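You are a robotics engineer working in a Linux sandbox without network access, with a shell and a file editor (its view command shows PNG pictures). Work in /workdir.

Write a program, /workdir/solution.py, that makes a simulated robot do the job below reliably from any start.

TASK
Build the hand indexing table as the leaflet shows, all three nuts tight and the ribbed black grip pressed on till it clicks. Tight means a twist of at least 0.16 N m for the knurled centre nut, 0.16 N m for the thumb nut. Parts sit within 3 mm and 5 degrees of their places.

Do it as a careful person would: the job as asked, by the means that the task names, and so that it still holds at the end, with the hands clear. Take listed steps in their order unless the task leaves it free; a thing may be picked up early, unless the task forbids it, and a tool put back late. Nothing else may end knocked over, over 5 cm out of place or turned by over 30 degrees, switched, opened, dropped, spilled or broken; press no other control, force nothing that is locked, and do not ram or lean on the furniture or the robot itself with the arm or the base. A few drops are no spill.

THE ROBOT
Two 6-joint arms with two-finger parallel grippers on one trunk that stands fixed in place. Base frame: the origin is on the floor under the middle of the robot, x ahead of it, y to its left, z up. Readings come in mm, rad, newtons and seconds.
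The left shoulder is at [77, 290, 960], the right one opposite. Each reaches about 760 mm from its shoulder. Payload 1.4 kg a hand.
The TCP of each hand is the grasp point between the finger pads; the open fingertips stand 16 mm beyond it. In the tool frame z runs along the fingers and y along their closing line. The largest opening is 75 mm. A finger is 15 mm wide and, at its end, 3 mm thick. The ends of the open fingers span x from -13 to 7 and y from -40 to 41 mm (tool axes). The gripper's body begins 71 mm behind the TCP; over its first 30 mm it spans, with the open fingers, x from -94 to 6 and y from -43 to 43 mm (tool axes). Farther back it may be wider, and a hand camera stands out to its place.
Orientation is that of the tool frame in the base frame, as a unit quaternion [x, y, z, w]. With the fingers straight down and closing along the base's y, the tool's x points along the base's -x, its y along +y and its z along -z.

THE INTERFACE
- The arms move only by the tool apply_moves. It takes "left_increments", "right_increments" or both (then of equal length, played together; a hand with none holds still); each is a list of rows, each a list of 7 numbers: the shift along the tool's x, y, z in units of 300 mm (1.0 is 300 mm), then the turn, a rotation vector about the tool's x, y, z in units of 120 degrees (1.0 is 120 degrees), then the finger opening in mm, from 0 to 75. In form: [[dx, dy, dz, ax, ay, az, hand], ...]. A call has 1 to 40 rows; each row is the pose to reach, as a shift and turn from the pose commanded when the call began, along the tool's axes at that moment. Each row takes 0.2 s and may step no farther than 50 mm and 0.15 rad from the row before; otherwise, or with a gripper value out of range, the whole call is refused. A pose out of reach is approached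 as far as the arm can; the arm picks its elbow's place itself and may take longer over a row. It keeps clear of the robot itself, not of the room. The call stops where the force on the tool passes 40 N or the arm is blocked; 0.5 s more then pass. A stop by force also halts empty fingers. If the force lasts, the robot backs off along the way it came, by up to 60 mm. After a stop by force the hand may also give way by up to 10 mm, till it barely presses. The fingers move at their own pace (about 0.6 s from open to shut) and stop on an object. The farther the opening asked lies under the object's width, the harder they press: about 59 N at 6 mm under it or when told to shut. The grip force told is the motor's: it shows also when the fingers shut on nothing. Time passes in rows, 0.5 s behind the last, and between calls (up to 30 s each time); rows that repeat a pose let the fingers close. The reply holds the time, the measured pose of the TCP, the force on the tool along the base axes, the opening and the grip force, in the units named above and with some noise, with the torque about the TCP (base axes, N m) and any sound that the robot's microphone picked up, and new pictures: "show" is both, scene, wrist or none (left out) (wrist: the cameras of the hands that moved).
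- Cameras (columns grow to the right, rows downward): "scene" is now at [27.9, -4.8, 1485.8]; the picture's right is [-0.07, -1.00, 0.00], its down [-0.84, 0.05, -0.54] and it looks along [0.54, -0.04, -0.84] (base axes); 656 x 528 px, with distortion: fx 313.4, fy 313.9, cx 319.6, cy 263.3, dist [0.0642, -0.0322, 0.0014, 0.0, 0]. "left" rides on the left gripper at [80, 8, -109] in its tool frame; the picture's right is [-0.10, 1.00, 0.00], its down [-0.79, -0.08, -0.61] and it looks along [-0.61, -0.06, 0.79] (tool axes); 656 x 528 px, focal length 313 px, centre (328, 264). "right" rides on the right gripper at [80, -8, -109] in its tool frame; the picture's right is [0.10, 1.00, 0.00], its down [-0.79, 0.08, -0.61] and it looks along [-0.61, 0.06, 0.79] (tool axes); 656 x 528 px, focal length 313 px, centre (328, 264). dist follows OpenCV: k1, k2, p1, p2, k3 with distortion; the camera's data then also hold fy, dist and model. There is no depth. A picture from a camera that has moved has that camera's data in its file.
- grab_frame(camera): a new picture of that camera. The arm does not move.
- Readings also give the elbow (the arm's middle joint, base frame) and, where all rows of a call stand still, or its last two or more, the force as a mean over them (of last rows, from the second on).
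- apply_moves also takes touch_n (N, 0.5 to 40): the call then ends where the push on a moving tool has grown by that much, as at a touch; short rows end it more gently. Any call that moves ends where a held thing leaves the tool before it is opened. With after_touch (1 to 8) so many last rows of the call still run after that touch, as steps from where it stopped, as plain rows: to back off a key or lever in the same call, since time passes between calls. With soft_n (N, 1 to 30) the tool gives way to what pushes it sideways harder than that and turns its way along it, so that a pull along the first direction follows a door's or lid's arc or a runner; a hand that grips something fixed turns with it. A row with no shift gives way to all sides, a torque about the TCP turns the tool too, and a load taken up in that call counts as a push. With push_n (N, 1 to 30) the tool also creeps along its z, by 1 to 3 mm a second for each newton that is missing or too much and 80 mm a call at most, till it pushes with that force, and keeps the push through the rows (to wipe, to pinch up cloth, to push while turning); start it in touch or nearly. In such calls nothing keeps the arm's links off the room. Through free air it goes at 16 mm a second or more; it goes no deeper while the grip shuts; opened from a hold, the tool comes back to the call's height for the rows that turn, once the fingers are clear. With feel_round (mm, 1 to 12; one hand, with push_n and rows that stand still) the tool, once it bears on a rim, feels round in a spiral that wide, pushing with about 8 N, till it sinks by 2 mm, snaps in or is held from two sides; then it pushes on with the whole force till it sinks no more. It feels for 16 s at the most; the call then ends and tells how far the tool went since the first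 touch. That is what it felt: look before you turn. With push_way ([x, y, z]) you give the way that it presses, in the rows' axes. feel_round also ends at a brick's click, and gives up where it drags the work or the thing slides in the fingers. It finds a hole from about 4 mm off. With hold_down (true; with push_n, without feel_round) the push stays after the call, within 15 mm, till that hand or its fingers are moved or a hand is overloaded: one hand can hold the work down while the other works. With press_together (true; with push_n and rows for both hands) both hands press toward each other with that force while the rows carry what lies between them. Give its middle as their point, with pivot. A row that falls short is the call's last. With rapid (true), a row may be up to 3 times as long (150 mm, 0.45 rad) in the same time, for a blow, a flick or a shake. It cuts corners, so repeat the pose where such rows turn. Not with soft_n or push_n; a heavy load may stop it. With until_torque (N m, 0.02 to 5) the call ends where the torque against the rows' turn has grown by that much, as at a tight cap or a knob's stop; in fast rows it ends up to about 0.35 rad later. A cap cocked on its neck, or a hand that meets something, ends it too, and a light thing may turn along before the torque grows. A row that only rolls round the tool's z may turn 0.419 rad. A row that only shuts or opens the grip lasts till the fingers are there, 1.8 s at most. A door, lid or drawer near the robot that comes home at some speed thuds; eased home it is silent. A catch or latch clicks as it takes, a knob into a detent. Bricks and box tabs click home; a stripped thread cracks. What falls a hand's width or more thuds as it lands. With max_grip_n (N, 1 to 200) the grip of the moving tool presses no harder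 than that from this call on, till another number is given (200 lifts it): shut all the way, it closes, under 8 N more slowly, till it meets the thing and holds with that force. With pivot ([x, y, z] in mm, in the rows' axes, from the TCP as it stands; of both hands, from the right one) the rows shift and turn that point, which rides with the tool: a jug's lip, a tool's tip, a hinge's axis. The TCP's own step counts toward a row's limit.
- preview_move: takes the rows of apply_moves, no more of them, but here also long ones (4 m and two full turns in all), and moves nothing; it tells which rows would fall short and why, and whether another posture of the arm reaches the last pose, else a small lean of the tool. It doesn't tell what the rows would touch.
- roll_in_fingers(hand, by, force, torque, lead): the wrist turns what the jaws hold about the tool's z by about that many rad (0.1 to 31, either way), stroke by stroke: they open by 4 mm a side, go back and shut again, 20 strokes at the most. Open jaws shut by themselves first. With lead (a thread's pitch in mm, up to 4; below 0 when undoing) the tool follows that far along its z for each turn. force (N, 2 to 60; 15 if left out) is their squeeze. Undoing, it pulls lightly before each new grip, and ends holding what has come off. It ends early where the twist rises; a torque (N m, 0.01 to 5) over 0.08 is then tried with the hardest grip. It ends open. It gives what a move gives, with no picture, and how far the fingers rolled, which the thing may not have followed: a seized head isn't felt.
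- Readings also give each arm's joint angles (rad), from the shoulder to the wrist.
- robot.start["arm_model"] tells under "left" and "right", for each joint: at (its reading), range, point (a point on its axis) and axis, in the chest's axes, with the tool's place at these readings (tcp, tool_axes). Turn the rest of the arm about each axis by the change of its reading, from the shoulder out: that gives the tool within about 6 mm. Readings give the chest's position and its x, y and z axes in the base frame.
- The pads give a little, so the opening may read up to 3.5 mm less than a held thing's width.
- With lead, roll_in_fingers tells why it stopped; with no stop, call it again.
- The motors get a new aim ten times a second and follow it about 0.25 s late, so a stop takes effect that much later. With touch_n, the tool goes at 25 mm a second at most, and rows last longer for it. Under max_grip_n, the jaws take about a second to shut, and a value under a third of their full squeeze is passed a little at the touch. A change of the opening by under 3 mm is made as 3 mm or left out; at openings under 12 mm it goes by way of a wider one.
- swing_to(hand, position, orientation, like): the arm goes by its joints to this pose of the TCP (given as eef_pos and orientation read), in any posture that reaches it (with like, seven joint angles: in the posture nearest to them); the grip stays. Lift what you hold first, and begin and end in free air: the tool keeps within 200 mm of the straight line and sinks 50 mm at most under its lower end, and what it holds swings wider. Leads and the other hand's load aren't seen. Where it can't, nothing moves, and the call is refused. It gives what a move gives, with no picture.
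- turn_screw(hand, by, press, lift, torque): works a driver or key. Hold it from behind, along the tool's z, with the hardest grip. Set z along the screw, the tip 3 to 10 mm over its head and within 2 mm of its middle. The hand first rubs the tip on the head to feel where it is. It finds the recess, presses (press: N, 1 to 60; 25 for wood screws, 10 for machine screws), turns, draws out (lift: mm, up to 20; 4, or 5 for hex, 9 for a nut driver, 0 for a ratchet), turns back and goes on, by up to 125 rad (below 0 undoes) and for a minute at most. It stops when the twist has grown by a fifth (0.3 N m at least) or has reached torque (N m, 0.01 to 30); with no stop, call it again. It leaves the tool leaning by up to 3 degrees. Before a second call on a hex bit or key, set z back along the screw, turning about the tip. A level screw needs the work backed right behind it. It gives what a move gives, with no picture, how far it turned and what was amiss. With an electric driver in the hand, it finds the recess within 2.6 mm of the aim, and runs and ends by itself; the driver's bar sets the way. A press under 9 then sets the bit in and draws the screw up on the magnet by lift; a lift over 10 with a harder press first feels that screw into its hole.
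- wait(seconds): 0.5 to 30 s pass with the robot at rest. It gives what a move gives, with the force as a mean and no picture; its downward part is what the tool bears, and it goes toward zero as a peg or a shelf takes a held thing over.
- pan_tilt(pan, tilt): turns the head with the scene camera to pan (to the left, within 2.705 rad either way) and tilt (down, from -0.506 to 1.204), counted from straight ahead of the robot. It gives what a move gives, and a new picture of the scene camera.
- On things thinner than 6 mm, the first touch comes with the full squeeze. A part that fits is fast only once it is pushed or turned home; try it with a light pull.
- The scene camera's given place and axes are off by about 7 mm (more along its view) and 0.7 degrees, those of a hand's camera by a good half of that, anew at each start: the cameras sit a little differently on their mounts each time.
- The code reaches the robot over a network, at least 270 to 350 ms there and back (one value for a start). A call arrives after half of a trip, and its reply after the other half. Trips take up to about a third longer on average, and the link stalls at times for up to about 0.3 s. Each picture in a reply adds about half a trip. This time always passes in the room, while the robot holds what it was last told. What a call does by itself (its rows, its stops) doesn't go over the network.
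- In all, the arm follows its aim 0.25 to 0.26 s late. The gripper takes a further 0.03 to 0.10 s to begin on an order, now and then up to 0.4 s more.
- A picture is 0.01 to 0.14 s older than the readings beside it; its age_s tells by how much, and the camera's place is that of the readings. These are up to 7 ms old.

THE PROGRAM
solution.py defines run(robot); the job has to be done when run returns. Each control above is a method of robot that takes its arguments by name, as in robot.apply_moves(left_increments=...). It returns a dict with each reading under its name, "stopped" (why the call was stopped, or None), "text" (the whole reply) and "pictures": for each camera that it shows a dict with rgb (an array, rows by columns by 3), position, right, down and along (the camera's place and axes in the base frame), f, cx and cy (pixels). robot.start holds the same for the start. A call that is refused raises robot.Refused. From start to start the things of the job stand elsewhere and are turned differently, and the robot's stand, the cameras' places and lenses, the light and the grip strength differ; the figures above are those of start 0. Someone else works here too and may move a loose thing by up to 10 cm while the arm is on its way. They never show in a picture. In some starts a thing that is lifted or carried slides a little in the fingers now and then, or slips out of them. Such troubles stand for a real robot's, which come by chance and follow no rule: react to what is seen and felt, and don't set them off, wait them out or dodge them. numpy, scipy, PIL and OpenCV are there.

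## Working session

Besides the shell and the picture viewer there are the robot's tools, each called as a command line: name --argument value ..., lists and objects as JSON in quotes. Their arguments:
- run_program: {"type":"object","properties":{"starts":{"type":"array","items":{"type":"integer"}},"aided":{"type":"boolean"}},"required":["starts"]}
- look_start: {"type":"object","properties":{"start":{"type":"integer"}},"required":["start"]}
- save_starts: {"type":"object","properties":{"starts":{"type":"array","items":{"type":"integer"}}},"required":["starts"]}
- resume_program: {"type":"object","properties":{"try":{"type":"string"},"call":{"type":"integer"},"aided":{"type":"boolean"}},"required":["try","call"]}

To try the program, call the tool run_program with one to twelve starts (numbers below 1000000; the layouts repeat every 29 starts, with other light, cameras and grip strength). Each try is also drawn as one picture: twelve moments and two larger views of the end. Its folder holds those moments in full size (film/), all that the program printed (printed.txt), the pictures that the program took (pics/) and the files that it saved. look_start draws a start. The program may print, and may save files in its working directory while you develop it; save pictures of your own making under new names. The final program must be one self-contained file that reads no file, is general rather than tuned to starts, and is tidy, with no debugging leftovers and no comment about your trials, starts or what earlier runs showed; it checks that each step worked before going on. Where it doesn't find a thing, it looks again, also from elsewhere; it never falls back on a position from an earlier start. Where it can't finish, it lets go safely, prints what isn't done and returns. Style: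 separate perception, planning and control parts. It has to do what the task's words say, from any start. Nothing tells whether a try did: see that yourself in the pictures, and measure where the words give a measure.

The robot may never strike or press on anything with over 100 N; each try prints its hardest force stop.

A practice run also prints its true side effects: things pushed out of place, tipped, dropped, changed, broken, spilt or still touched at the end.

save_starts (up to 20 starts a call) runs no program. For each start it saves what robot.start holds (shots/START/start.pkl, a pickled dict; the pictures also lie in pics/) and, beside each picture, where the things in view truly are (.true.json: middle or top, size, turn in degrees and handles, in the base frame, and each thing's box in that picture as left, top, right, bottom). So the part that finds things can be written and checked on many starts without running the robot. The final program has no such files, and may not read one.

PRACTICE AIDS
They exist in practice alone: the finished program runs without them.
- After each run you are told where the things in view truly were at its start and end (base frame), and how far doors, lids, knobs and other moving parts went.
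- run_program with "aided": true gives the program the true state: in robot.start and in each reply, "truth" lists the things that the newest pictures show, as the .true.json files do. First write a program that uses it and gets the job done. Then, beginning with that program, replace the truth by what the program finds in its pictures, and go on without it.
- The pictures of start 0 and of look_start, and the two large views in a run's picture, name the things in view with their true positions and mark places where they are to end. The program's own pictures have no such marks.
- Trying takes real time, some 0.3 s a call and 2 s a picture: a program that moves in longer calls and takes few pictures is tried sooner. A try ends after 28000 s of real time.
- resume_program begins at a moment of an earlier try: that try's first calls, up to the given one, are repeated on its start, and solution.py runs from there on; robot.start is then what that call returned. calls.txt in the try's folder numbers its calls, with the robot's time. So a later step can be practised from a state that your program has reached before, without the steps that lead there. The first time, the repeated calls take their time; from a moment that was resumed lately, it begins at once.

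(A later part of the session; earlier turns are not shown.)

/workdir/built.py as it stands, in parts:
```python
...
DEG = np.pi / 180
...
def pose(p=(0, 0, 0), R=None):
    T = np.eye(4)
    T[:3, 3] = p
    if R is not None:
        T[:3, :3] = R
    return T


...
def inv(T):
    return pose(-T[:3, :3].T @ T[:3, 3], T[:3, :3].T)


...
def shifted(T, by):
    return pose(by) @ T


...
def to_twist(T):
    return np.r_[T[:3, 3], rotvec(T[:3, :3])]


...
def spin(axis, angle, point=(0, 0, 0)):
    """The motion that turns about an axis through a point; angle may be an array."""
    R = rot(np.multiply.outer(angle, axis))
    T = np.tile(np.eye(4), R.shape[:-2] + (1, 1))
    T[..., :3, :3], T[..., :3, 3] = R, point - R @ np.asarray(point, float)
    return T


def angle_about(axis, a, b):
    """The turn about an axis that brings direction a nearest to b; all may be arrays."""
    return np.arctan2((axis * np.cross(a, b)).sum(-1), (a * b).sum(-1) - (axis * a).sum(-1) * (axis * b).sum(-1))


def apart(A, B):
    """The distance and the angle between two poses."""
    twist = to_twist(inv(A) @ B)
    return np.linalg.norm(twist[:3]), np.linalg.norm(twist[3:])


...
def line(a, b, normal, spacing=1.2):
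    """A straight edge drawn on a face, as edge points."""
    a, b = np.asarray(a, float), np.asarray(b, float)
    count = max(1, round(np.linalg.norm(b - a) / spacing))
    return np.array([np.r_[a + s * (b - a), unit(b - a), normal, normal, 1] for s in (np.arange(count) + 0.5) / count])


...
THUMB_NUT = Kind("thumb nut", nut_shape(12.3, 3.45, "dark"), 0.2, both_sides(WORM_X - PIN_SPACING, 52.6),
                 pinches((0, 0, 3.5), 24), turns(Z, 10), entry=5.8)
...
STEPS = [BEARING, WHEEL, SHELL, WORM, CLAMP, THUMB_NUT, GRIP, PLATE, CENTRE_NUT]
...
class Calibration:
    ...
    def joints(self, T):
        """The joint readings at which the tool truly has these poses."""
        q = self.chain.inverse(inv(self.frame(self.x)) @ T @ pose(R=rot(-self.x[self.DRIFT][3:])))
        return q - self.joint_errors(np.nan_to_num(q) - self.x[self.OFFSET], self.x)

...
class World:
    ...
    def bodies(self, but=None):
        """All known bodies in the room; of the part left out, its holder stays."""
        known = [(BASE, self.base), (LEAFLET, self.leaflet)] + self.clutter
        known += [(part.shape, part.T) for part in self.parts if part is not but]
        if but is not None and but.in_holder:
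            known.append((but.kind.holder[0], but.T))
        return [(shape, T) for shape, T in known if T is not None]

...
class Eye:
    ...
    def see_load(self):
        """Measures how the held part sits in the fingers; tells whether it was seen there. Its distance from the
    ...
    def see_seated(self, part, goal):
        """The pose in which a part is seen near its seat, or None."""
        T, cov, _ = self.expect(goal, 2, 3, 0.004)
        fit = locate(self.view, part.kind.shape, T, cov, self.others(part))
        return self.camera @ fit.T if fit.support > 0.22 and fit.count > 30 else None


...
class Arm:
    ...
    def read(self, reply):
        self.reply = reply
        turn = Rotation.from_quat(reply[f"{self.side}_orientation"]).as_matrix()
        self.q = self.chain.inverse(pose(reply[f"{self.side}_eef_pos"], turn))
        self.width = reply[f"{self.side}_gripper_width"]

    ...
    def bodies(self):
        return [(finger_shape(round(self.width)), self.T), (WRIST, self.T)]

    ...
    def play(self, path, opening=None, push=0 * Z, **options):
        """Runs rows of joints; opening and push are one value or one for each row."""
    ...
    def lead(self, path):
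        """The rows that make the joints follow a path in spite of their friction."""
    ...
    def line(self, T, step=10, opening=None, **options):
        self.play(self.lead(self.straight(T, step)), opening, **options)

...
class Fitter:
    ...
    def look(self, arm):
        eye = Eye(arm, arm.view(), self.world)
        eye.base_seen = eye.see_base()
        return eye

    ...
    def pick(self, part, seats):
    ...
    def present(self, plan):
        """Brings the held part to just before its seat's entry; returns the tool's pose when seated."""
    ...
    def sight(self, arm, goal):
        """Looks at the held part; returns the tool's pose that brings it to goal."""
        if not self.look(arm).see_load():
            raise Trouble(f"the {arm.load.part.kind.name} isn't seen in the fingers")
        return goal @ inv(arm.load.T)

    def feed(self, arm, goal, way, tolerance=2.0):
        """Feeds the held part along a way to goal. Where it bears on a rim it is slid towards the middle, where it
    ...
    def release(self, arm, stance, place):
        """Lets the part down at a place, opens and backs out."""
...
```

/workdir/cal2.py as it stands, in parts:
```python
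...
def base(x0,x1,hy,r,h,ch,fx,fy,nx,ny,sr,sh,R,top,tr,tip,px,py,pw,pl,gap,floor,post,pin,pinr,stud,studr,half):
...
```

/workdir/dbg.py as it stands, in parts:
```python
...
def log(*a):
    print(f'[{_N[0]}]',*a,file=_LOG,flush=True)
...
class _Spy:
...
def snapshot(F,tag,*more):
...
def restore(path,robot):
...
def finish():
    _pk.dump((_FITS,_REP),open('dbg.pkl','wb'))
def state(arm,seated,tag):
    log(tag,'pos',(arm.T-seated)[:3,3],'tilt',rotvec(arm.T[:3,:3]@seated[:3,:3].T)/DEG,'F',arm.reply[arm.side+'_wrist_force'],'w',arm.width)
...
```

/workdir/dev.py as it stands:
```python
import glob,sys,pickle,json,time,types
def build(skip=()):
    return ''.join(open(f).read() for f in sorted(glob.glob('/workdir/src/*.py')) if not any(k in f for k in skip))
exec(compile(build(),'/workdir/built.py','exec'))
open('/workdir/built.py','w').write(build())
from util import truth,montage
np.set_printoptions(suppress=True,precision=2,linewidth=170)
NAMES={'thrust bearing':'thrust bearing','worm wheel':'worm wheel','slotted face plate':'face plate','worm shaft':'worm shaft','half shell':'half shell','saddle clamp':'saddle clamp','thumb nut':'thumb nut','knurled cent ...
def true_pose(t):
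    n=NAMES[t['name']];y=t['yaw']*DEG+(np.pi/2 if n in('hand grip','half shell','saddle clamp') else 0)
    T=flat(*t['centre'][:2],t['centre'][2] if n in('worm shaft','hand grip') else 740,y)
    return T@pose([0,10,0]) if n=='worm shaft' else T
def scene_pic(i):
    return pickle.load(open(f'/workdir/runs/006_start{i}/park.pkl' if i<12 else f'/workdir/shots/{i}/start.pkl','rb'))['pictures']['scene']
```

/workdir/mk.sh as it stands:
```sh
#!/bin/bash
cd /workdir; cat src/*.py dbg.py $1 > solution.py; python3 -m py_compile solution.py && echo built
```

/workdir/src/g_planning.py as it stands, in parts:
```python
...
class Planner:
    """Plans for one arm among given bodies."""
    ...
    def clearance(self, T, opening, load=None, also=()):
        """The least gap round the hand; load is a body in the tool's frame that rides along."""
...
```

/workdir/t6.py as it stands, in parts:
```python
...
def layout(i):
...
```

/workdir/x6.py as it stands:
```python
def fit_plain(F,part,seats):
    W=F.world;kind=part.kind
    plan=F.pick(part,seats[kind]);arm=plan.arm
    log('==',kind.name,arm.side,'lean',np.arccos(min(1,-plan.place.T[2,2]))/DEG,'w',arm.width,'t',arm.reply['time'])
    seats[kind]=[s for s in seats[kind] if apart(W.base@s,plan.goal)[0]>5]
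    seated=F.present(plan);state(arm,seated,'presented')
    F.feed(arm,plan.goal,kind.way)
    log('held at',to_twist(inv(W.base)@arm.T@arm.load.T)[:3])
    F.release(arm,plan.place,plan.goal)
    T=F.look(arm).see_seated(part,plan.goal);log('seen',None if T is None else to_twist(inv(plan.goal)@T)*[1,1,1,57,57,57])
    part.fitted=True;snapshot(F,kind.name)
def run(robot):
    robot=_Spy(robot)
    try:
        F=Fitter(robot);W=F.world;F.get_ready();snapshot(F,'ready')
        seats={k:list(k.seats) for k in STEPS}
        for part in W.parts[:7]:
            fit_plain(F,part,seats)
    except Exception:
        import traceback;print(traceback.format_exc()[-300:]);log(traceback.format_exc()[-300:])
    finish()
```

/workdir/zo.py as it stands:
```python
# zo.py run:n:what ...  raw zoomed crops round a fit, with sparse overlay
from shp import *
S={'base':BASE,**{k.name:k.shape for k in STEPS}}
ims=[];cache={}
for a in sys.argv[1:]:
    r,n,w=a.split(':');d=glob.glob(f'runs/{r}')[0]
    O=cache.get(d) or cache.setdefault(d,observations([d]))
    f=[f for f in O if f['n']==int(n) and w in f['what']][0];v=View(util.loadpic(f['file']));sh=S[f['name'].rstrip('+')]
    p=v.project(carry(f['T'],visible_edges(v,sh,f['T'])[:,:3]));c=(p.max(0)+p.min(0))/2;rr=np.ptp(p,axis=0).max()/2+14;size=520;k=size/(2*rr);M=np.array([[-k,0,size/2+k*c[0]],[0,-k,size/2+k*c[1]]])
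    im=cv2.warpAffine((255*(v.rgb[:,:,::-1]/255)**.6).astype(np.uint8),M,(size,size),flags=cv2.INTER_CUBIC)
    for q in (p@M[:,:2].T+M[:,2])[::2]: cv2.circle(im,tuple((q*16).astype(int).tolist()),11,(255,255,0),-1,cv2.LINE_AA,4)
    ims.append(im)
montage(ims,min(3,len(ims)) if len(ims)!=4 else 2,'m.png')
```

```bash
cd /workdir; cat >> src/g_planning.py <<'EOF'

    def stroke(self, T, centre, opening):
        """The tool poses of a long free clockwise turn about the vertical through centre, and where T is in it."""
        tools = spin(Z, np.arange(24, -25, -1) * 7.5 * DEG, centre) @ T
        strain = np.maximum(self.strain(tools), self.strain(shifted(tools, 8 * Z)))
        ends = [24, 24]
        while ends[1] - ends[0] < 26:
            costs = [strain[k] if 0 <= k <= 48 else np.inf for k in (ends[0] - 1, ends[1] + 1)]
            side = int(np.argmin(costs))
            k = ends[side] + 2 * side - 1
            if not np.isfinite(costs[side]):
                break
            if self.clearance(tools[k], opening) < 1:
                strain[k] = np.inf
            else:
                ends[side] = k
        return tools[ends[0]:ends[1] + 1], 24 - ends[0]
EOF
cat > x7.py <<'EOF'
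exec(open('/workdir/x6.py').read().split('def run')[0])
def tq(arm,tag,goal,hold):
    r=arm.reply;s=arm.side
    log(tag,'z %.1f'%((arm.T@inv(hold))[2,3]-goal[2,3]),'xy',((arm.T@inv(hold))-goal)[:2,3].round(1),'lag',((arm.aim-arm.q)/DEG).round(1),'Tq',r[s+'_wrist_torque'],'F',r[s+'_wrist_force'],'w',arm.width,'g',r[s+'_grasp_force'],'t',r['time'])
def nut(F,part,seats,grip=20,n=14):
    W=F.world;kind=part.kind
    plan=F.pick(part,seats[kind]);arm=plan.arm;goal=plan.goal
    log('==',kind.name,arm.side,'lean',np.arccos(min(1,-plan.place.T[2,2]))/DEG,'w',arm.width,'t',arm.reply['time'])
    seats[kind]=[s for s in seats[kind] if apart(W.base@s,plan.goal)[0]>5]
    seated=F.present(plan);state(arm,seated,'presented');snapshot(F,'nut presented',goal,arm.side,seats)
    F.feed(arm,shifted(goal,(kind.entry-1.5)*Z),kind.way,2.5)
    log('held at',to_twist(inv(W.base)@arm.T@arm.load.T)[:3]);hold=inv(arm.load.T)
    tools,k=Planner(arm,W.bodies(part)).stroke(shifted(goal@hold,1*Z),goal[:3,3],plan.grasp.width+10)
    log('stroke',len(tools),k)
    q=arm.model.joints(tools);q0=arm.model.joints(shifted(tools,3*Z))
    if k: arm.play(arm.lead(q0[:k][::-1]),0,push=-1.5*Z,max_grip_n=grip);tq(arm,'back',goal,hold)
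    for i in range(n):
        arm.play(arm.lead(np.vstack([q[:1],q[:1],q])),0,push=-1.*Z*(i<3),max_grip_n=grip);tq(arm,f'stroke {i}',goal,hold)
        if i in(0,4): F.look(arm).see_load();log('held at',to_twist(inv(W.base)@arm.T@arm.load.T)[:3])
        lag=abs((arm.aim-arm.q)[5])/DEG
        arm.play(np.array([arm.q]*2),plan.grasp.width+10)
        if lag>1.2: break
        arm.play(arm.lead(q[::-1]));tq(arm,'   back',goal,hold)
    F.release(arm,plan.place._replace(opening=plan.grasp.width+10),plan.goal)
    T=F.look(arm).see_seated(part,plan.goal);log('seen',None if T is None else to_twist(inv(plan.goal)@T)*[1,1,1,57,57,57])
    part.fitted=True;snapshot(F,kind.name)
def run(robot):
    robot=_Spy(robot)
    try:
        F,=restore('/workdir/runs/020_start1/snap188.pkl',robot);W=F.world
        seats={k:list(k.seats) for k in STEPS}
        for part in W.parts[5:7]: fit_plain(F,part,seats)
        nut(F,W.parts[7],seats)
    except Exception:
        import traceback;print(traceback.format_exc()[-300:]);log(traceback.format_exc()[-300:])
    finish()
EOF
python3 - <<'EOF'
s=open('/workdir/x7.py').read().replace("exec(open('/workdir/x6.py').read().split('def run')[0])\n",open('/workdir/x6.py').read().split('def run')[0]);open('/workdir/x7.py','w').write(s)
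EOF
./mk.sh x7.py
```

```text
built
```

resume_program --try "020_start1" --call 188

```text
start 1: the program ran to its end; ended at 486 s after 27 calls; force stops 0; side effects: none; picture: runs/021_start1/film.png
truly, at the start (base frame, mm): thrust bearing middle [374.0, 125.0, 748.0], turned -33.0 degrees; worm wheel middle [278.0, -12.0, 755.0], turned -58.0 degrees; slotted face plate middle [362.0, 237.0, 753.0], turned -163.0 degrees; worm shaft middle [428.0, -205.0, 760.0], turned -2.0 degrees; half shell middle [348.0, -231.0, 748.0], turned 173.0 degrees; saddle clamp middle [536.0, 77.0, 748.0], turned 54.0 degrees; half shell middle [532.0, 135.0, 748.0], turned 7.0 degrees; saddle clamp middle [631.0, -267.0, 748.0], turned -96.0 degrees; thumb nut middle [312.0, -367.0, 747.0], turned 25.0 degrees; thumb nut middle [525.0, -50.0, 747.0], turned 118.0 degrees; knurled centre nut middle [296.0, -191.0, 747.0], turned 86.0 degrees; ribbed hand grip middle [416.0, -331.0, 764.0], turned -110.0 degrees; worm holder middle [429.0, -195.0, 751.0], turned -95.0 degrees; knob holder middle [415.0, -332.0, 744.0], turned -110.0 degrees; sample gear middle [355.0, -488.0, 749.0], turned -90.0 degrees; hand table leaflet middle [727.0, 47.0, 873.0], turned -95.0 degrees
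truly, at the end (base frame, mm): worm wheel middle [455.0, -27.0, 786.0], turned -81.0 degrees; slotted face plate middle [362.0, 237.0, 753.0], turned -163.0 degrees; worm shaft middle [411.0, -36.0, 777.0], turned 180.0 degrees; half shell middle [411.0, -71.0, 769.0], turned 90.0 degrees; saddle clamp middle [411.0, -71.0, 785.0], turned 90.0 degrees; half shell middle [411.0, 17.0, 769.0], turned 90.0 degrees; saddle clamp middle [631.0, -267.0, 748.0], turned -96.0 degrees; thumb nut middle [312.0, -367.0, 747.0], turned 25.0 degrees; thumb nut middle [525.0, -50.0, 747.0], turned 118.0 degrees; knurled centre nut middle [296.0, -191.0, 747.0], turned 86.0 degrees; ribbed hand grip middle [416.0, -331.0, 764.0], turned -110.0 degrees; worm holder middle [431.0, -194.0, 751.0], turned -96.0 degrees; knob holder middle [415.0, -332.0, 744.0], turned -110.0 degrees; hand table leaflet middle [727.0, 47.0, 873.0], turned -95.0 degrees; sample gear middle [355.0, -488.0, 749.0], turned -90.0 degrees; brown sample mailer left inner wall middle [350.0, -587.0, 741.0], turned to 0.0 degrees (shut 90.0, open 0.0)
truly, parts that move: brown sample mailer left front ear turns from 90 (shut) to 0 (open) degrees: -0 at the start, -0 to -0 on the way, -0 at the end; brown sample mailer left inner wall turns from 90 (shut) to 0 (open) degrees: 0 at the start, 0 to 0 on the way, 0 at the end
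   self.play(self.lead(self.straight(T, step)), opening, **options)
    ~~~~~~~~~^^^^^^^^^^^^^^^^^^^^^^^^^^^^^^^^^^^^^^^^^^^^^^^^^^^^^^^
  File "solution.py", line 1187, in play
    raise Trouble(f"the {self.side} arm doesn't reach that far")
<run_path>.Trouble: the right arm doesn't reach that far
```

```bash
cd /workdir; for r in runs/021_*; do echo $r; grep -v "see_base\|settle" $r/log.txt | cut -c1-200 ; done
```

```text
runs/021_start1
[191] see_part left saddle clamp ok sup [0.7 0.7] n 210 d [ 0.56 -2.81  0.08 -0.64  0.    0.11] cam moved [ 0.11  0.12 -0.27] 0.3s
[193] see_part left saddle clamp ok sup [0.71 0.71] n 211 d [ 0.44  0.79 -0.1   0.07  0.02 -0.16] cam moved [-0.   -0.01  0.04] 0.3s
[198] == saddle clamp left lean 10.000000000000012 w 47.6 t 447.2
[200] see_load left saddle clamp ok sup [0.72 0.72] n 183 d [ 0.23  1.39 -1.56  1.64 -1.07 -0.57] cam moved [0. 0. 0.] 0.1s
[202] see_load left saddle clamp ok sup [0.71 0.73] n 184 d [ 0.17  0.79 -0.79  0.21 -0.54 -0.48] cam moved [0. 0. 0.] 0.1s
[202] presented pos [ 0.81 -0.79 24.66] tilt [-0.28 -0.34 -0.04] F [0.8, -1.3, -0.1] w 47.6
[205] see_load left saddle clamp ok sup [0.71 0.71] n 162 d [ 0.07  0.26 -0.37 -0.02  0.19  0.21] cam moved [0. 0. 0.] 0.1s
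[205]    feed 0 depth 1.0 aside [ 0.2 -0.4  0. ] f 0.50 off 0.6
[205] held at [-43.8  -43.62  37.55]
[210] see_seated left saddle clamp ok sup [0.7] n 178 d [ 0.07  0.05 -0.29 -2.57 -0.13  0.14] cam moved [0. 0. 0.] 0.1s
[210] seen [ 0.07  0.05 -0.29 -2.57 -0.13  0.14]
[210] snapshot saddle clamp
[213] see_part right saddle clamp ok sup [0.68 0.68] n 174 d [-9.79  4.64  0.38  0.07  0.07  3.75] cam moved [ 0.06  0.04 -0.07] 0.3s
[215] see_part right saddle clamp ok sup [0.69 0.69] n 174 d [ 0.86  0.49  0.1  -0.08  0.04  3.56] cam moved [ 0.05  0.04 -0.02] 0.3s
[215]    self.play(self.lead(self.straight(T, step)), opening, **options)
    ~~~~~~~~~^^^^^^^^^^^^^^^^^^^^^^^^^^^^^^^^^^^^^^^^^^^^^^^^^^^^^^^
  File "solution.py", line 1187, in play
    raise Trouble(f"the {self.side} arm doesn't reach that far")
<run_path>.Trouble: the right arm doesn't reach that far
```

```bash
cd /workdir; python3 - <<'EOF'
s=open('/workdir/x7.py').read()
s=s.replace("runs/020_start1/snap188.pkl","runs/021_start1/snap210.pkl").replace("        for part in W.parts[5:7]: fit_plain(F,part,seats)\n        nut(F,W.parts[7],seats)","        seats[THUMB_NUT]=[THUMB_NUT.seats[1]]\n        nut(F,W.parts[7],seats)")
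open('/workdir/x7.py','w').write(s)
from dev import *
import t6
arms=t6.layout(1)[0];c=arms['right'].model.chain
print(c.limits/DEG,c.at/DEG,c.points,c.axes,c.tool,c.wrist,sep='\n')
(foot, shoulder, elbow, pitch)=c.points[:4];print(angle_about(c.axes[1],elbow-shoulder,pitch-elbow)/DEG,np.linalg.norm(elbow-shoulder),np.linalg.norm(pitch-elbow))
EOF
./mk.sh x7.py
```

```text
[[-148.  173.]
 [ -88.  118.]
 [   2.  175.]
 [ -88.   88.]
 [   2.  178.]
 [-118.  118.]]
[31.18 15.99 82.3  81.39 90.18 31.07]
[[  60.1 -300.1  919.1]
 [  77.2 -289.7  960. ]
 [ 139.4 -252.1 1213.8]
 [ 354.3 -122.1 1237.8]
 [ 388.4 -101.4 1164. ]
 [ 354.8 -121.9 1128.5]]
[[ 0.    0.    1.  ]
 [-0.52  0.86  0.  ]
 [-0.52  0.86  0.  ]
 [-0.52  0.86  0.  ]
 [-0.86 -0.52 -0.01]
 [ 0.01  0.   -1.  ]]
[[  -1.     -0.      0.01  311.7 ]
 [  -0.      1.      0.   -121.9 ]
 [  -0.01    0.     -1.    997.3 ]
 [   0.      0.      0.      1.  ]]
[ 354.57 -121.91 1163.78]
68.56132333298669 264.0019696896218 252.30539035066215
built
```

resume_program --try "021_start1" --call 210

```text
start 1: the program ran to its end; ended at 674 s after 56 calls; force stops 0; side effects: none; picture: runs/022_start1/film.png
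truly, at the start (base frame, mm): thrust bearing middle [374.0, 125.0, 748.0], turned -33.0 degrees; worm wheel middle [278.0, -12.0, 755.0], turned -58.0 degrees; slotted face plate middle [362.0, 237.0, 753.0], turned -163.0 degrees; worm shaft middle [428.0, -205.0, 760.0], turned -2.0 degrees; half shell middle [348.0, -231.0, 748.0], turned 173.0 degrees; saddle clamp middle [536.0, 77.0, 748.0], turned 54.0 degrees; half shell middle [532.0, 135.0, 748.0], turned 7.0 degrees; saddle clamp middle [631.0, -267.0, 748.0], turned -96.0 degrees; thumb nut middle [312.0, -367.0, 747.0], turned 25.0 degrees; thumb nut middle [525.0, -50.0, 747.0], turned 118.0 degrees; knurled centre nut middle [296.0, -191.0, 747.0], turned 86.0 degrees; ribbed hand grip middle [416.0, -331.0, 764.0], turned -110.0 degrees; worm holder middle [429.0, -195.0, 751.0], turned -95.0 degrees; knob holder middle [415.0, -332.0, 744.0], turned -110.0 degrees; sample gear middle [355.0, -488.0, 749.0], turned -90.0 degrees; hand table leaflet middle [727.0, 47.0, 873.0], turned -95.0 degrees
truly, at the end (base frame, mm): worm wheel middle [455.0, -27.0, 786.0], turned -81.0 degrees; slotted face plate middle [362.0, 237.0, 753.0], turned -163.0 degrees; worm shaft middle [411.0, -36.0, 777.0], turned 180.0 degrees; half shell middle [411.0, -71.0, 769.0], turned 90.0 degrees; saddle clamp middle [411.0, -71.0, 785.0], turned 90.0 degrees; half shell middle [411.0, 17.0, 769.0], turned 90.0 degrees; saddle clamp middle [631.0, -267.0, 748.0], turned -96.0 degrees; thumb nut middle [394.0, -71.0, 800.0], turned 167.0 degrees; thumb nut middle [525.0, -50.0, 747.0], turned 118.0 degrees; knurled centre nut middle [296.0, -191.0, 747.0], turned 86.0 degrees; ribbed hand grip middle [416.0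, -331.0, 764.0], turned -110.0 degrees; worm holder middle [431.0, -194.0, 751.0], turned -96.0 degrees; knob holder middle [415.0, -332.0, 744.0], turned -110.0 degrees; hand table leaflet middle [727.0, 47.0, 873.0], turned -95.0 degrees; sample gear middle [355.0, -488.0, 749.0], turned -90.0 degrees
truly, parts that move: brown sample mailer left inner wall turns from 90 (shut) to 0 (open) degrees: 0 at the start, 0 to 0 on the way, 0 at the end; brown sample mailer left wall top turns from 90 (shut) to 0 (open) degrees: 0 at the start, 0 to 0 on the way, 0 at the end; brown sample mailer left front ear turns from 90 (shut) to 0 (open) degrees: -0 at the start, -0 to -0 on the way, -0 at the end
```

```bash
cd /workdir; for r in runs/022_*; do echo $r; grep -v "see_base\|settle" $r/log.txt | cut -c1-200 ; done
```

```text
runs/022_start1
[213] see_part right thumb nut ok sup [0.66 0.66] n 139 d [-0.03  0.49  0.1   0.01 -0.05  4.05] cam moved [ 0.03 -0.01 -0.01] 0.2s
[215] see_part right thumb nut ok sup [0.6 0.6] n 139 d [-0.43 -1.47 -0.22 -0.07 -0.22  0.33] cam moved [0.1  0.01 0.1 ] 0.3s
[219] == thumb nut right lean 1.2074182697257333e-06 w 23.8 t 491.6
[221] see_load right thumb nut ok sup [0.56 0.57] n 99 d [-0.02  0.01 -0.11 -0.45 -1.24 -0.06] cam moved [0. 0. 0.] 0.1s
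[223] see_load right thumb nut ok sup [0.48 0.47] n 99 d [-0.42  0.24  0.31  0.64  2.1  -0.02] cam moved [0. 0. 0.] 0.1s
[224] presented pos [-1.43 -0.    9.56] tilt [-0.2   0.13  0.24] F [-0.4, 0.0, -0.4] w 23.8
[224] snapshot nut presented
[226] see_load right thumb nut ok sup [0.52 0.54] n 99 d [ 2.86 -0.77 -1.88 -0.26 -4.01 -0.23] cam moved [0. 0. 0.] 0.1s
[226]    feed 0 depth 0.1 aside [-1.  -1.1  0. ] f 0.50 off 2.2
[226] held at [-59.6  -42.91  57.01]
[226] stroke 27 13
[227] back z 4.8 xy [-1.3  1.8] lag [ 0.1  0.2  0.6  0.1  0.3 -1.2] Tq [-0.06, 0.1, -0.14] F [1.2, 1.6, 2.4] w 23.8 g 18.7 t 511.9
[228] stroke 0 z 3.8 xy [ 1.4 -0.8] lag [ 0.1  0.2  0.5 -0.3  0.   0.6] Tq [-0.1, 0.0, 0.06] F [1.6, 0.1, 2.7] w 23.8 g 18.0 t 518.5
[229] see_load right thumb nut ok sup [0.64 0.64] n 99 d [ 0.77 -0.13 -0.67  0.49  1.33 -0.  ] cam moved [0. 0. 0.] 0.1s
[229] held at [-60.1  -44.21  56.26]
[231]    back z 1.9 xy [ 0.9 -1.2] lag [ 0.2 -0.3  0.3 -0.2 -0.  -0.2] Tq [-0.01, -0.01, -0.02] F [0.2, 1.0, -0.3] w 33.6 g 0.0 t 527.2
[232] stroke 1 z 0.5 xy [-1.3  1.5] lag [-0.3 -0.4  0.7 -0.2  0.4  0.4] Tq [0.11, -0.07, 0.03] F [1.2, 0.5, -0.5] w 24.4 g 16.2 t 534.0
[234]    back z 1.4 xy [-0.1 -0.9] lag [ 0.1 -0.3  0.2 -0.1 -0.  -0.6] Tq [-0.02, 0.01, -0.02] F [1.5, 1.6, -0.4] w 34.5 g 0.1 t 541.8
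[235] stroke 2 z 0.4 xy [-0.5  1. ] lag [-0.1 -0.3  0.4  0.3  0.6  0.6] Tq [-0.04, 0.05, 0.04] F [2.6, 1.7, 0.4] w 24.1 g 15.5 t 548.5
[237]    back z 1.2 xy [ 0.1 -1.6] lag [ 0.2 -0.4  0.4 -0.4 -0.  -0.4] Tq [-0.02, 0.0, -0.01] F [1.2, 0.6, 0.4] w 33.9 g 0.2 t 556.2
[238] stroke 3 z 1.1 xy [-0.9  1.4] lag [-0.1 -0.5  0.4 -0.1  0.4  0.5] Tq [0.08, -0.06, 0.05] F [1.1, 0.2, 0.9] w 24.1 g 16.8 t 563.0
[240]    back z 1.5 xy [ 0.9 -1. ] lag [ 0.2 -0.4  0.4 -0.2 -0.  -0.5] Tq [-0.04, 0.02, 0.0] F [-1.5, -0.6, 0.0] w 34.2 g 0.1 t 570.6
[241] stroke 4 z 1.1 xy [-1.3  2.3] lag [-0.3 -0.6  0.5 -0.2  0.4  0.5] Tq [-0.05, 0.04, 0.05] F [2.1, 1.4, 1.2] w 23.8 g 16.1 t 577.3
[242] see_load right thumb nut ok sup [0.67 0.68] n 100 d [ 5.2  -1.76  0.76  0.39 -0.94  0.34] cam moved [0. 0. 0.] 0.1s
[242] held at [-60.43 -43.77  55.06]
[244]    back z 1.5 xy [ 0.5 -0.8] lag [ 0.3 -0.4  0.4 -0.3 -0.1 -0.3] Tq [-0.01, 0.0, -0.02] F [0.6, 1.7, -0.1] w 33.9 g 0.1 t 585.9
[245] stroke 5 z 1.2 xy [-1.6  2.6] lag [-0.3 -0.4  0.3 -0.1  0.3  0.3] Tq [-0.03, 0.0, 0.03] F [0.5, -0.2, 0.7] w 24.1 g 16.4 t 592.6
[247]    back z 1.3 xy [-0.8 -1.1] lag [ 0.2 -0.1 -0.  -0.1 -0.1 -0.2] Tq [0.02, 0.01, -0.01] F [-0.4, -0.9, 0.2] w 34.2 g 0.1 t 600.4
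[248] stroke 6 z 1.5 xy [-1.4  2.6] lag [-0.1 -0.6  0.5 -0.3  0.7  0.7] Tq [-0.03, -0.12, 0.02] F [0.5, 0.6, 0.9] w 24.1 g 16.4 t 607.1
[250]    back z 1.5 xy [-0.6 -0.7] lag [ 0.1 -0.2  0.1 -0.2 -0.1 -0.3] Tq [-0.02, 0.01, -0.02] F [0.9, 0.2, -0.3] w 33.9 g 0.1 t 614.9
[251] stroke 7 z 2.0 xy [-1.7  2.3] lag [-0.2 -0.4  0.4 -0.3  0.4  0.6] Tq [0.08, -0.09, 0.02] F [0.5, 0.5, 0.4] w 23.8 g 16.8 t 622.0
[253]    back z 0.9 xy [ 0.4 -0.5] lag [ 0.2 -0.6  0.6 -0.5 -0.2 -0.2] Tq [-0.01, 0.05, -0.01] F [-0.2, -0.1, -0.3] w 33.9 g 0.1 t 629.7
[254] stroke 8 z 1.1 xy [-1.1  2.2] lag [-0.1 -0.6  0.6 -0.4  0.3  0.5] Tq [0.06, -0.06, 0.02] F [-0.1, 0.2, 2.0] w 24.1 g 16.3 t 636.5
[256]    back z 1.4 xy [ 0.8 -1.7] lag [ 0.4 -0.3  0.3 -0.2 -0.1 -0.3] Tq [-0.02, 0.0, -0.05] F [-0.5, 0.5, -0.5] w 34.2 g 0.1 t 644.1
[257] stroke 9 z 1.5 xy [-1.8  2.9] lag [-0.2 -0.5  0.4 -0.2  0.6  0.6] Tq [-0.05, 0.12, 0.03] F [2.5, 2.4, 0.0] w 23.8 g 16.9 t 650.8
[259]    back z 1.7 xy [ 0. -1.] lag [ 0.2 -0.3  0.3 -0.3 -0.1 -0.4] Tq [-0.02, 0.03, -0.01] F [0.8, 0.0, -0.1] w 33.6 g 0.0 t 658.5
[260] stroke 10 z 1.5 xy [ 0.6 -0.6] lag [-0.  -0.3  0.4 -0.1 -0.5  1.4] Tq [0.01, -0.07, 0.18] F [1.8, 0.5, 0.8] w 24.1 g 18.3 t 665.2
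[266] see_seated right thumb nut ok sup [0.64] n 137 d [-1.28 -1.33 -2.26 -1.93  4.52  1.34] cam moved [0. 0. 0.] 0.0s
[266] seen [-1.28 -1.33 -2.26 -1.93  4.52  1.34]
[266] snapshot thumb nut
```

```bash
cd /workdir; python3 - <<'EOF'
s=open('/workdir/x7.py').read().split('def run')[0]
s+='''def run(robot):
    robot=_Spy(robot)
    try:
        F,=restore('/workdir/runs/022_start1/snap266.pkl',robot);W=F.world;part=W.parts[7];arm=F.arms[1]
        goal=part.T;hold=inv(goal)@arm.T;hold[:3,3]=[0,0,19.5];goal=pose(goal[:3,3],goal[:3,:3]);T=goal@hold
        tools,k=Planner(arm,W.bodies(part)).stroke(T,goal[:3,3],34);log(len(tools),k)
        arm.line(T,5);q=arm.model.joints(tools);arm.play(arm.lead(q[:k][::-1]));T=tools[0];a=0
        for grip,steps in((18,[3,3,6,10]),(30,[3,3,3,6,10,10]),(45,[3,3,6,10,10]),(200,[3,3,6,10,10,20,20])):
            arm.play(np.array([arm.q]*3),0,max_grip_n=grip)
            for d in steps:
                n=max(2,d//3);P=spin(Z,-np.linspace(a,a+d,n+1)[1:]*DEG,goal[:3,3])@T;a+=d
                arm.play(arm.lead(arm.model.joints(P)),0);tq(arm,f'g{grip} a{a}',goal,hold)
    except Exception:
        import traceback;print(traceback.format_exc()[-300:]);log(traceback.format_exc()[-300:])
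    finish()
'''
open('/workdir/x8.py','w').write(s)
EOF
./mk.sh x8.py
```

```text
built
```

resume_program --try "022_start1" --call 266

```text
start 1: the program ran to its end; ended at 722 s after 28 calls; force stops 0; side effects: wt thumb0 is still touched; picture: runs/023_start1/film.png
truly, at the start (base frame, mm): thrust bearing middle [374.0, 125.0, 748.0], turned -33.0 degrees; worm wheel middle [278.0, -12.0, 755.0], turned -58.0 degrees; slotted face plate middle [362.0, 237.0, 753.0], turned -163.0 degrees; worm shaft middle [428.0, -205.0, 760.0], turned -2.0 degrees; half shell middle [348.0, -231.0, 748.0], turned 173.0 degrees; saddle clamp middle [536.0, 77.0, 748.0], turned 54.0 degrees; half shell middle [532.0, 135.0, 748.0], turned 7.0 degrees; saddle clamp middle [631.0, -267.0, 748.0], turned -96.0 degrees; thumb nut middle [312.0, -367.0, 747.0], turned 25.0 degrees; thumb nut middle [525.0, -50.0, 747.0], turned 118.0 degrees; knurled centre nut middle [296.0, -191.0, 747.0], turned 86.0 degrees; ribbed hand grip middle [416.0, -331.0, 764.0], turned -110.0 degrees; worm holder middle [429.0, -195.0, 751.0], turned -95.0 degrees; knob holder middle [415.0, -332.0, 744.0], turned -110.0 degrees; sample gear middle [355.0, -488.0, 749.0], turned -90.0 degrees; hand table leaflet middle [727.0, 47.0, 873.0], turned -95.0 degrees
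truly, at the end (base frame, mm): worm wheel middle [455.0, -27.0, 786.0], turned -81.0 degrees; slotted face plate middle [362.0, 237.0, 753.0], turned -163.0 degrees; worm shaft middle [411.0, -36.0, 777.0], turned 180.0 degrees; half shell middle [411.0, -71.0, 769.0], turned 90.0 degrees; saddle clamp middle [411.0, -71.0, 785.0], turned 90.0 degrees; half shell middle [411.0, 17.0, 769.0], turned 90.0 degrees; saddle clamp middle [631.0, -267.0, 748.0], turned -96.0 degrees; thumb nut middle [394.0, -71.0, 800.0], turned 143.0 degrees; thumb nut middle [525.0, -50.0, 747.0], turned 118.0 degrees; knurled centre nut middle [296.0, -191.0, 747.0], turned 86.0 degrees; ribbed hand grip middle [416.0, -331.0, 764.0], turned -110.0 degrees; worm holder middle [431.0, -194.0, 751.0], turned -96.0 degrees; knob holder middle [415.0, -332.0, 744.0], turned -110.0 degrees; hand table leaflet middle [727.0, 47.0, 873.0], turned -95.0 degrees; sample gear middle [355.0, -488.0, 749.0], turned -90.0 degrees
truly, parts that move: brown sample mailer left inner wall turns from 90 (shut) to 0 (open) degrees: 0 at the start, 0 to 0 on the way, 0 at the end; brown sample mailer left wall top turns from 90 (shut) to 0 (open) degrees: 0 at the start, 0 to 0 on the way, 0 at the end; brown sample mailer left front ear turns from 90 (shut) to 0 (open) degrees: -0 at the start, -0 to -0 on the way, -0 at the end
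```

```bash
cd /workdir; for r in runs/023_*; do echo $r; grep -v "see_base\|settle" $r/log.txt | cut -c1-200 ; done; python3 zo.py 022_start1:223:load 022_start1:226:load 022_start1:242:load 022_start1:266:seated
```

```text
runs/023_start1
[266] 27 24
[270] g18 a3 z -0.5 xy [ 0.3 -2.4] lag [ 0.2  0.2 -0.2 -0.2 -0.1  0.7] Tq [-0.02, 0.07, 0.04] F [0.4, 0.2, 0.4] w 24.4 g 16.8 t 686.5
[271] g18 a6 z -0.4 xy [-0.1 -1.8] lag [ 0.2  0.5 -0.6  0.2 -0.1  0.7] Tq [-0.08, 0.03, 0.03] F [0.1, 0.5, 0.3] w 24.1 g 16.1 t 687.8
[272] g18 a12 z -0.4 xy [ 0.1 -2.4] lag [ 0.1  0.3 -0.4 -0.1  0.1  0.8] Tq [-0.01, 0.05, -0.03] F [0.3, -0.3, -0.1] w 23.8 g 13.9 t 689.2
[273] g18 a22 z -0.2 xy [-0.4 -0.5] lag [-0.2  0.3 -0.3 -0.1 -0.3  1.2] Tq [-0.04, 0.06, 0.15] F [1.4, 0.3, 0.1] w 23.8 g 14.4 t 690.7
[275] g30 a25 z -0.6 xy [-0.4 -1.3] lag [-0.2  0.2 -0.3 -0.2 -0.4  1.9] Tq [0.01, -0.02, 0.19] F [-0.8, -2.3, 0.2] w 23.5 g 28.2 t 693.5
[276] g30 a28 z -0.6 xy [-0.8 -0.9] lag [-0.2  0.2 -0.3 -0.3 -0.3  1.9] Tq [0.01, -0.16, 0.22] F [-1.8, -2.7, 1.3] w 23.8 g 28.6 t 694.9
[277] g30 a31 z -0.7 xy [-0.9 -0.5] lag [-0.3  0.3 -0.4 -0.  -0.2  1.5] Tq [-0.07, -0.12, 0.18] F [-2.1, -1.0, -0.1] w 23.8 g 28.7 t 696.2
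[278] g30 a37 z -0.6 xy [-0.8  0.3] lag [-0.3  0.1 -0.1 -0.2 -0.2  0.9] Tq [0.04, -0.04, 0.14] F [-0.7, -0.8, -0.8] w 23.8 g 29.6 t 697.5
[279] g30 a47 z -0.5 xy [-0.4 -0.1] lag [-0.1  0.2 -0.2 -0.   0.   1.2] Tq [0.01, 0.01, 0.21] F [0.0, -1.6, -0.2] w 23.5 g 26.4 t 699.1
[280] g30 a57 z -0.7 xy [-0.4 -0. ] lag [-0.4  0.4 -0.6  0.3 -0.1  2.3] Tq [0.05, 0.04, 0.38] F [-1.4, -2.0, 0.6] w 23.5 g 26.8 t 700.6
[282] g45 a60 z -0.6 xy [0. 0.] lag [-0.4  0.2 -0.2 -0.   0.1  2.3] Tq [0.12, 0.07, 0.28] F [0.0, -1.3, -0.2] w 23.5 g 45.3 t 703.4
[283] g45 a63 z -0.4 xy [0.2 0.1] lag [-0.4 -0.  -0.4 -0.  -0.3  2.9] Tq [0.03, 0.17, 0.33] F [-0.2, -1.2, 0.4] w 23.5 g 45.5 t 704.7
[284] g45 a69 z -0.6 xy [0.7 0.3] lag [-0.5  0.1 -0.  -0.1 -0.4  3.2] Tq [-0.1, 0.03, 0.39] F [0.5, 1.1, 1.4] w 23.5 g 45.8 t 706.0
[285] g45 a79 z -0.5 xy [-0.6 -1.1] lag [-0.4 -0.  -0.2 -0.2 -0.4  2.4] Tq [0.16, 0.11, 0.32] F [-1.8, -1.2, 0.1] w 23.8 g 48.0 t 707.5
[286] g45 a89 z -0.7 xy [-0.4 -0.4] lag [-0.2 -0.3 -0.1  0.  -0.2  1.4] Tq [0.02, 0.0, 0.17] F [0.0, -2.3, -0.6] w 23.5 g 45.4 t 709.0
[288] g200 a92 z -0.4 xy [0.4 0.1] lag [-0.3 -0.  -0.1  0.2 -0.2  1.9] Tq [0.12, 0.07, 0.19] F [0.5, 0.1, -0.4] w 23.2 g 56.4 t 711.9
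[289] g200 a95 z -0.2 xy [1. 0.] lag [-0.4 -0.4  0.4  0.1 -0.1  2.9] Tq [0.07, 0.02, 0.37] F [1.2, -0.2, -0.2] w 23.2 g 56.5 t 713.2
[290] g200 a101 z -0.1 xy [ 0.8 -0.2] lag [-0.4 -0.6  0.7 -0.1 -0.2  3.6] Tq [0.07, 0.03, 0.54] F [-0.1, -1.1, 0.0] w 23.2 g 56.9 t 714.5
[291] g200 a111 z 0.1 xy [1.2 0.1] lag [-0.6 -0.5  0.7 -0.1 -0.6  4. ] Tq [0.1, 0.08, 0.59] F [2.4, 0.2, 0.5] w 23.5 g 57.5 t 716.0
[292] g200 a121 z -0.4 xy [ 0.3 -0.2] lag [-0.3 -0.6  0.6 -0.2 -0.3  2.3] Tq [0.13, -0.1, 0.3] F [1.3, -0.6, 0.5] w 23.5 g 58.2 t 717.6
[293] g200 a141 z -0.3 xy [ 1.2 -0.8] lag [-0.4 -0.3  0.2  0.5 -0.7  3.9] Tq [-0.11, -0.07, 0.59] F [1.1, 0.7, -0.2] w 23.5 g 58.1 t 719.7
[294] g200 a161 z -0.3 xy [ 1.  -1.2] lag [-0.1 -0.5  0.4  0.  -0.5  1.9] Tq [0.11, -0.01, 0.27] F [0.4, 0.1, 0.6] w 23.2 g 56.3 t 721.8
```

View /workdir/m.png

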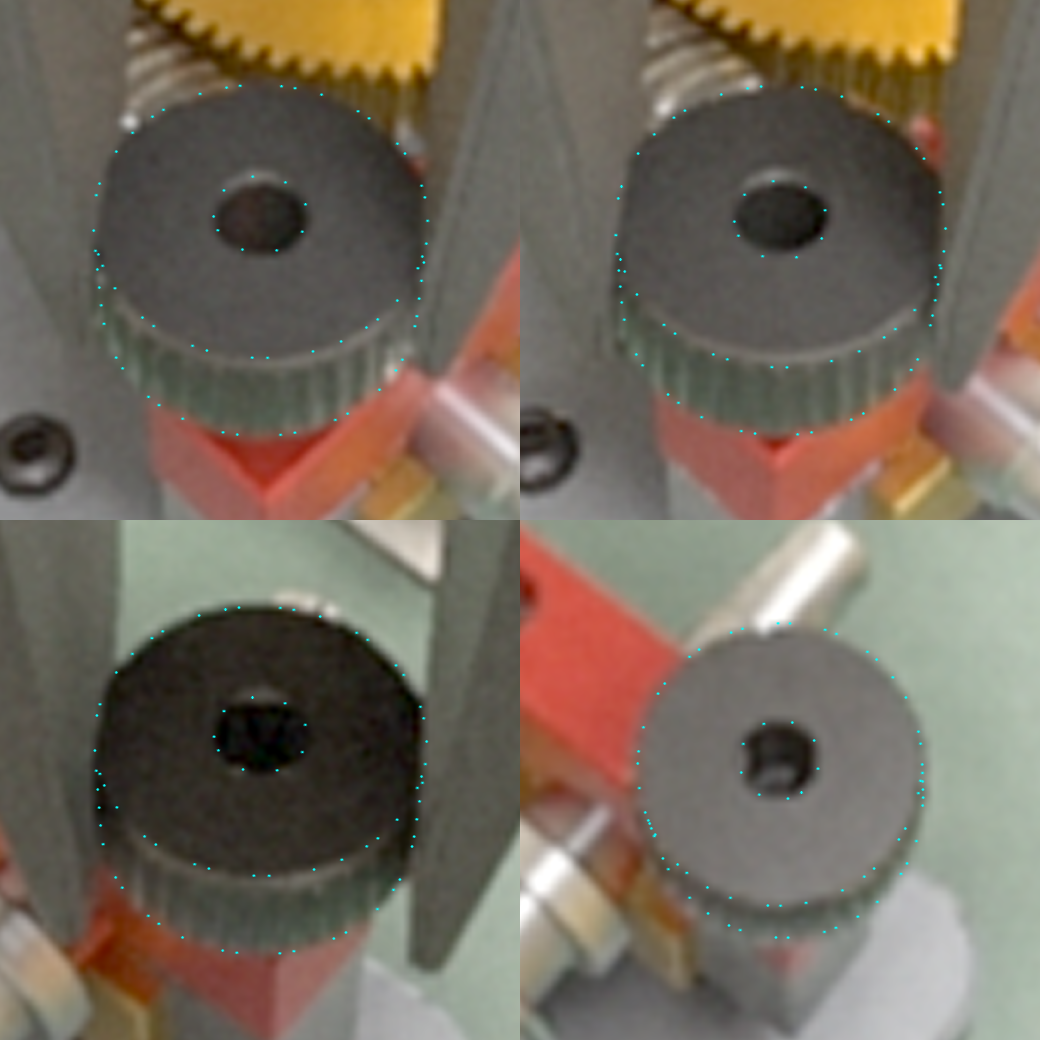

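```bash
cd /workdir; python3 - <<'EOF'
s=open('/workdir/x7.py').read().split('def run')[0]
s+='''def run(robot):
    robot=_Spy(robot)
    try:
        F,=restore('/workdir/runs/022_start1/snap266.pkl',robot);W=F.world;part=W.parts[9];kind=part.kind
        seats={k:list(k.seats) for k in STEPS}
        plan=F.pick(part,kind.seats);arm=plan.arm;goal=plan.goal
        log('==',kind.name,arm.side,'lean',np.arccos(min(1,-plan.place.T[2,2]))/DEG,'w',arm.width,'x',plan.place.T[:3,0])
        seated=F.present(plan);state(arm,seated,'presented');snapshot(F,'grip presented',goal,arm.side,plan.place)
        try: F.feed(arm,shifted(goal,-11*Y),Y)
        except Trouble as e: log(e)
        seated=F.sight(arm,goal);state(arm,seated,'fed');last=0
        for f in (3,6,10,14,18,22,26,30):
            depth=(seated-arm.T)[1,3];q=arm.model.joints(shifted(seated,-Y*depth))
            try: arm.play(np.array([q]*6),0,push=np.interp(range(6),[-1,3],[last,f])[:,None]*Y,max_grip_n=200)
            except Trouble as e: log(e)
            last=f;state(arm,seated,f'push {f}');log('   q err',(arm.q-q)/DEG)
            F.look(arm).see_load();log('   held',to_twist(inv(goal)@arm.T@arm.load.T)*[1,1,1,57,57,57])
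            if 'click' in arm.reply['text']: log([l for l in arm.reply['text'].split('\\n') if 'click' in l]);break
        arm.play(np.array([arm.q]*6),0,push=np.interp(range(6),[-1,4],[last,0])[:,None]*Y);state(arm,seated,'eased')
        F.release(arm,plan.place,goal)
        T=F.look(arm).see_seated(part,plan.goal);log('seen',None if T is None else to_twist(inv(plan.goal)@T)*[1,1,1,57,57,57])
        part.fitted=True;snapshot(F,kind.name)
        fit_plain(F,W.parts[10],seats)
        nut(F,W.parts[11],seats,30)
    except Exception:
        import traceback;print(traceback.format_exc()[-300:]);log(traceback.format_exc()[-300:])
    finish()
'''
open('/workdir/x8.py','w').write(s)
EOF
./mk.sh x8.py
```

```text
built
```

resume_program --try "022_start1" --call 266

```text
start 1: the program ran to its end; ended at 996 s after 117 calls; force stops 0; side effects: none; picture: runs/024_start1/film.png
truly, at the start (base frame, mm): thrust bearing middle [374.0, 125.0, 748.0], turned -33.0 degrees; worm wheel middle [278.0, -12.0, 755.0], turned -58.0 degrees; slotted face plate middle [362.0, 237.0, 753.0], turned -163.0 degrees; worm shaft middle [428.0, -205.0, 760.0], turned -2.0 degrees; half shell middle [348.0, -231.0, 748.0], turned 173.0 degrees; saddle clamp middle [536.0, 77.0, 748.0], turned 54.0 degrees; half shell middle [532.0, 135.0, 748.0], turned 7.0 degrees; saddle clamp middle [631.0, -267.0, 748.0], turned -96.0 degrees; thumb nut middle [312.0, -367.0, 747.0], turned 25.0 degrees; thumb nut middle [525.0, -50.0, 747.0], turned 118.0 degrees; knurled centre nut middle [296.0, -191.0, 747.0], turned 86.0 degrees; ribbed hand grip middle [416.0, -331.0, 764.0], turned -110.0 degrees; worm holder middle [429.0, -195.0, 751.0], turned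 -95.0 degrees; knob holder middle [415.0, -332.0, 744.0], turned -110.0 degrees; sample gear middle [355.0, -488.0, 749.0], turned -90.0 degrees; hand table leaflet middle [727.0, 47.0, 873.0], turned -95.0 degrees
truly, at the end (base frame, mm): slotted face plate middle [455.0, -27.0, 814.0], turned 180.0 degrees; worm shaft middle [411.0, -36.0, 777.0], turned 180.0 degrees; half shell middle [411.0, -71.0, 769.0], turned 90.0 degrees; saddle clamp middle [411.0, -71.0, 785.0], turned 90.0 degrees; half shell middle [411.0, 17.0, 769.0], turned 90.0 degrees; saddle clamp middle [631.0, -267.0, 748.0], turned -96.0 degrees; thumb nut middle [394.0, -71.0, 800.0], turned 167.0 degrees; thumb nut middle [525.0, -50.0, 747.0], turned 118.0 degrees; knurled centre nut middle [455.0, -27.0, 834.0], turned -50.0 degrees; ribbed hand grip middle [411.0, -99.0, 777.0], turned 0.0 degrees; worm holder middle [431.0, -194.0, 751.0], turned -96.0 degrees; hand table leaflet middle [727.0, 47.0, 873.0], turned -95.0 degrees; knob holder middle [415.0, -332.0, 744.0], turned -110.0 degrees
truly, parts that move: brown sample mailer left inner wall turns from 90 (shut) to 0 (open) degrees: 0 at the start, 0 to 0 on the way, 0 at the end; brown sample mailer left wall top turns from 90 (shut) to 0 (open) degrees: 0 at the start, 0 to 0 on the way, 0 at the end; brown sample mailer left outer wall turns from 90 (shut) to 0 (open) degrees: -0 at the start, -0 to -0 on the way, -0 at the end; brown sample mailer left front ear turns from 90 (shut) to 0 (open) degrees: -0 at the start, -0 to -0 on the way, -0 at the end
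```

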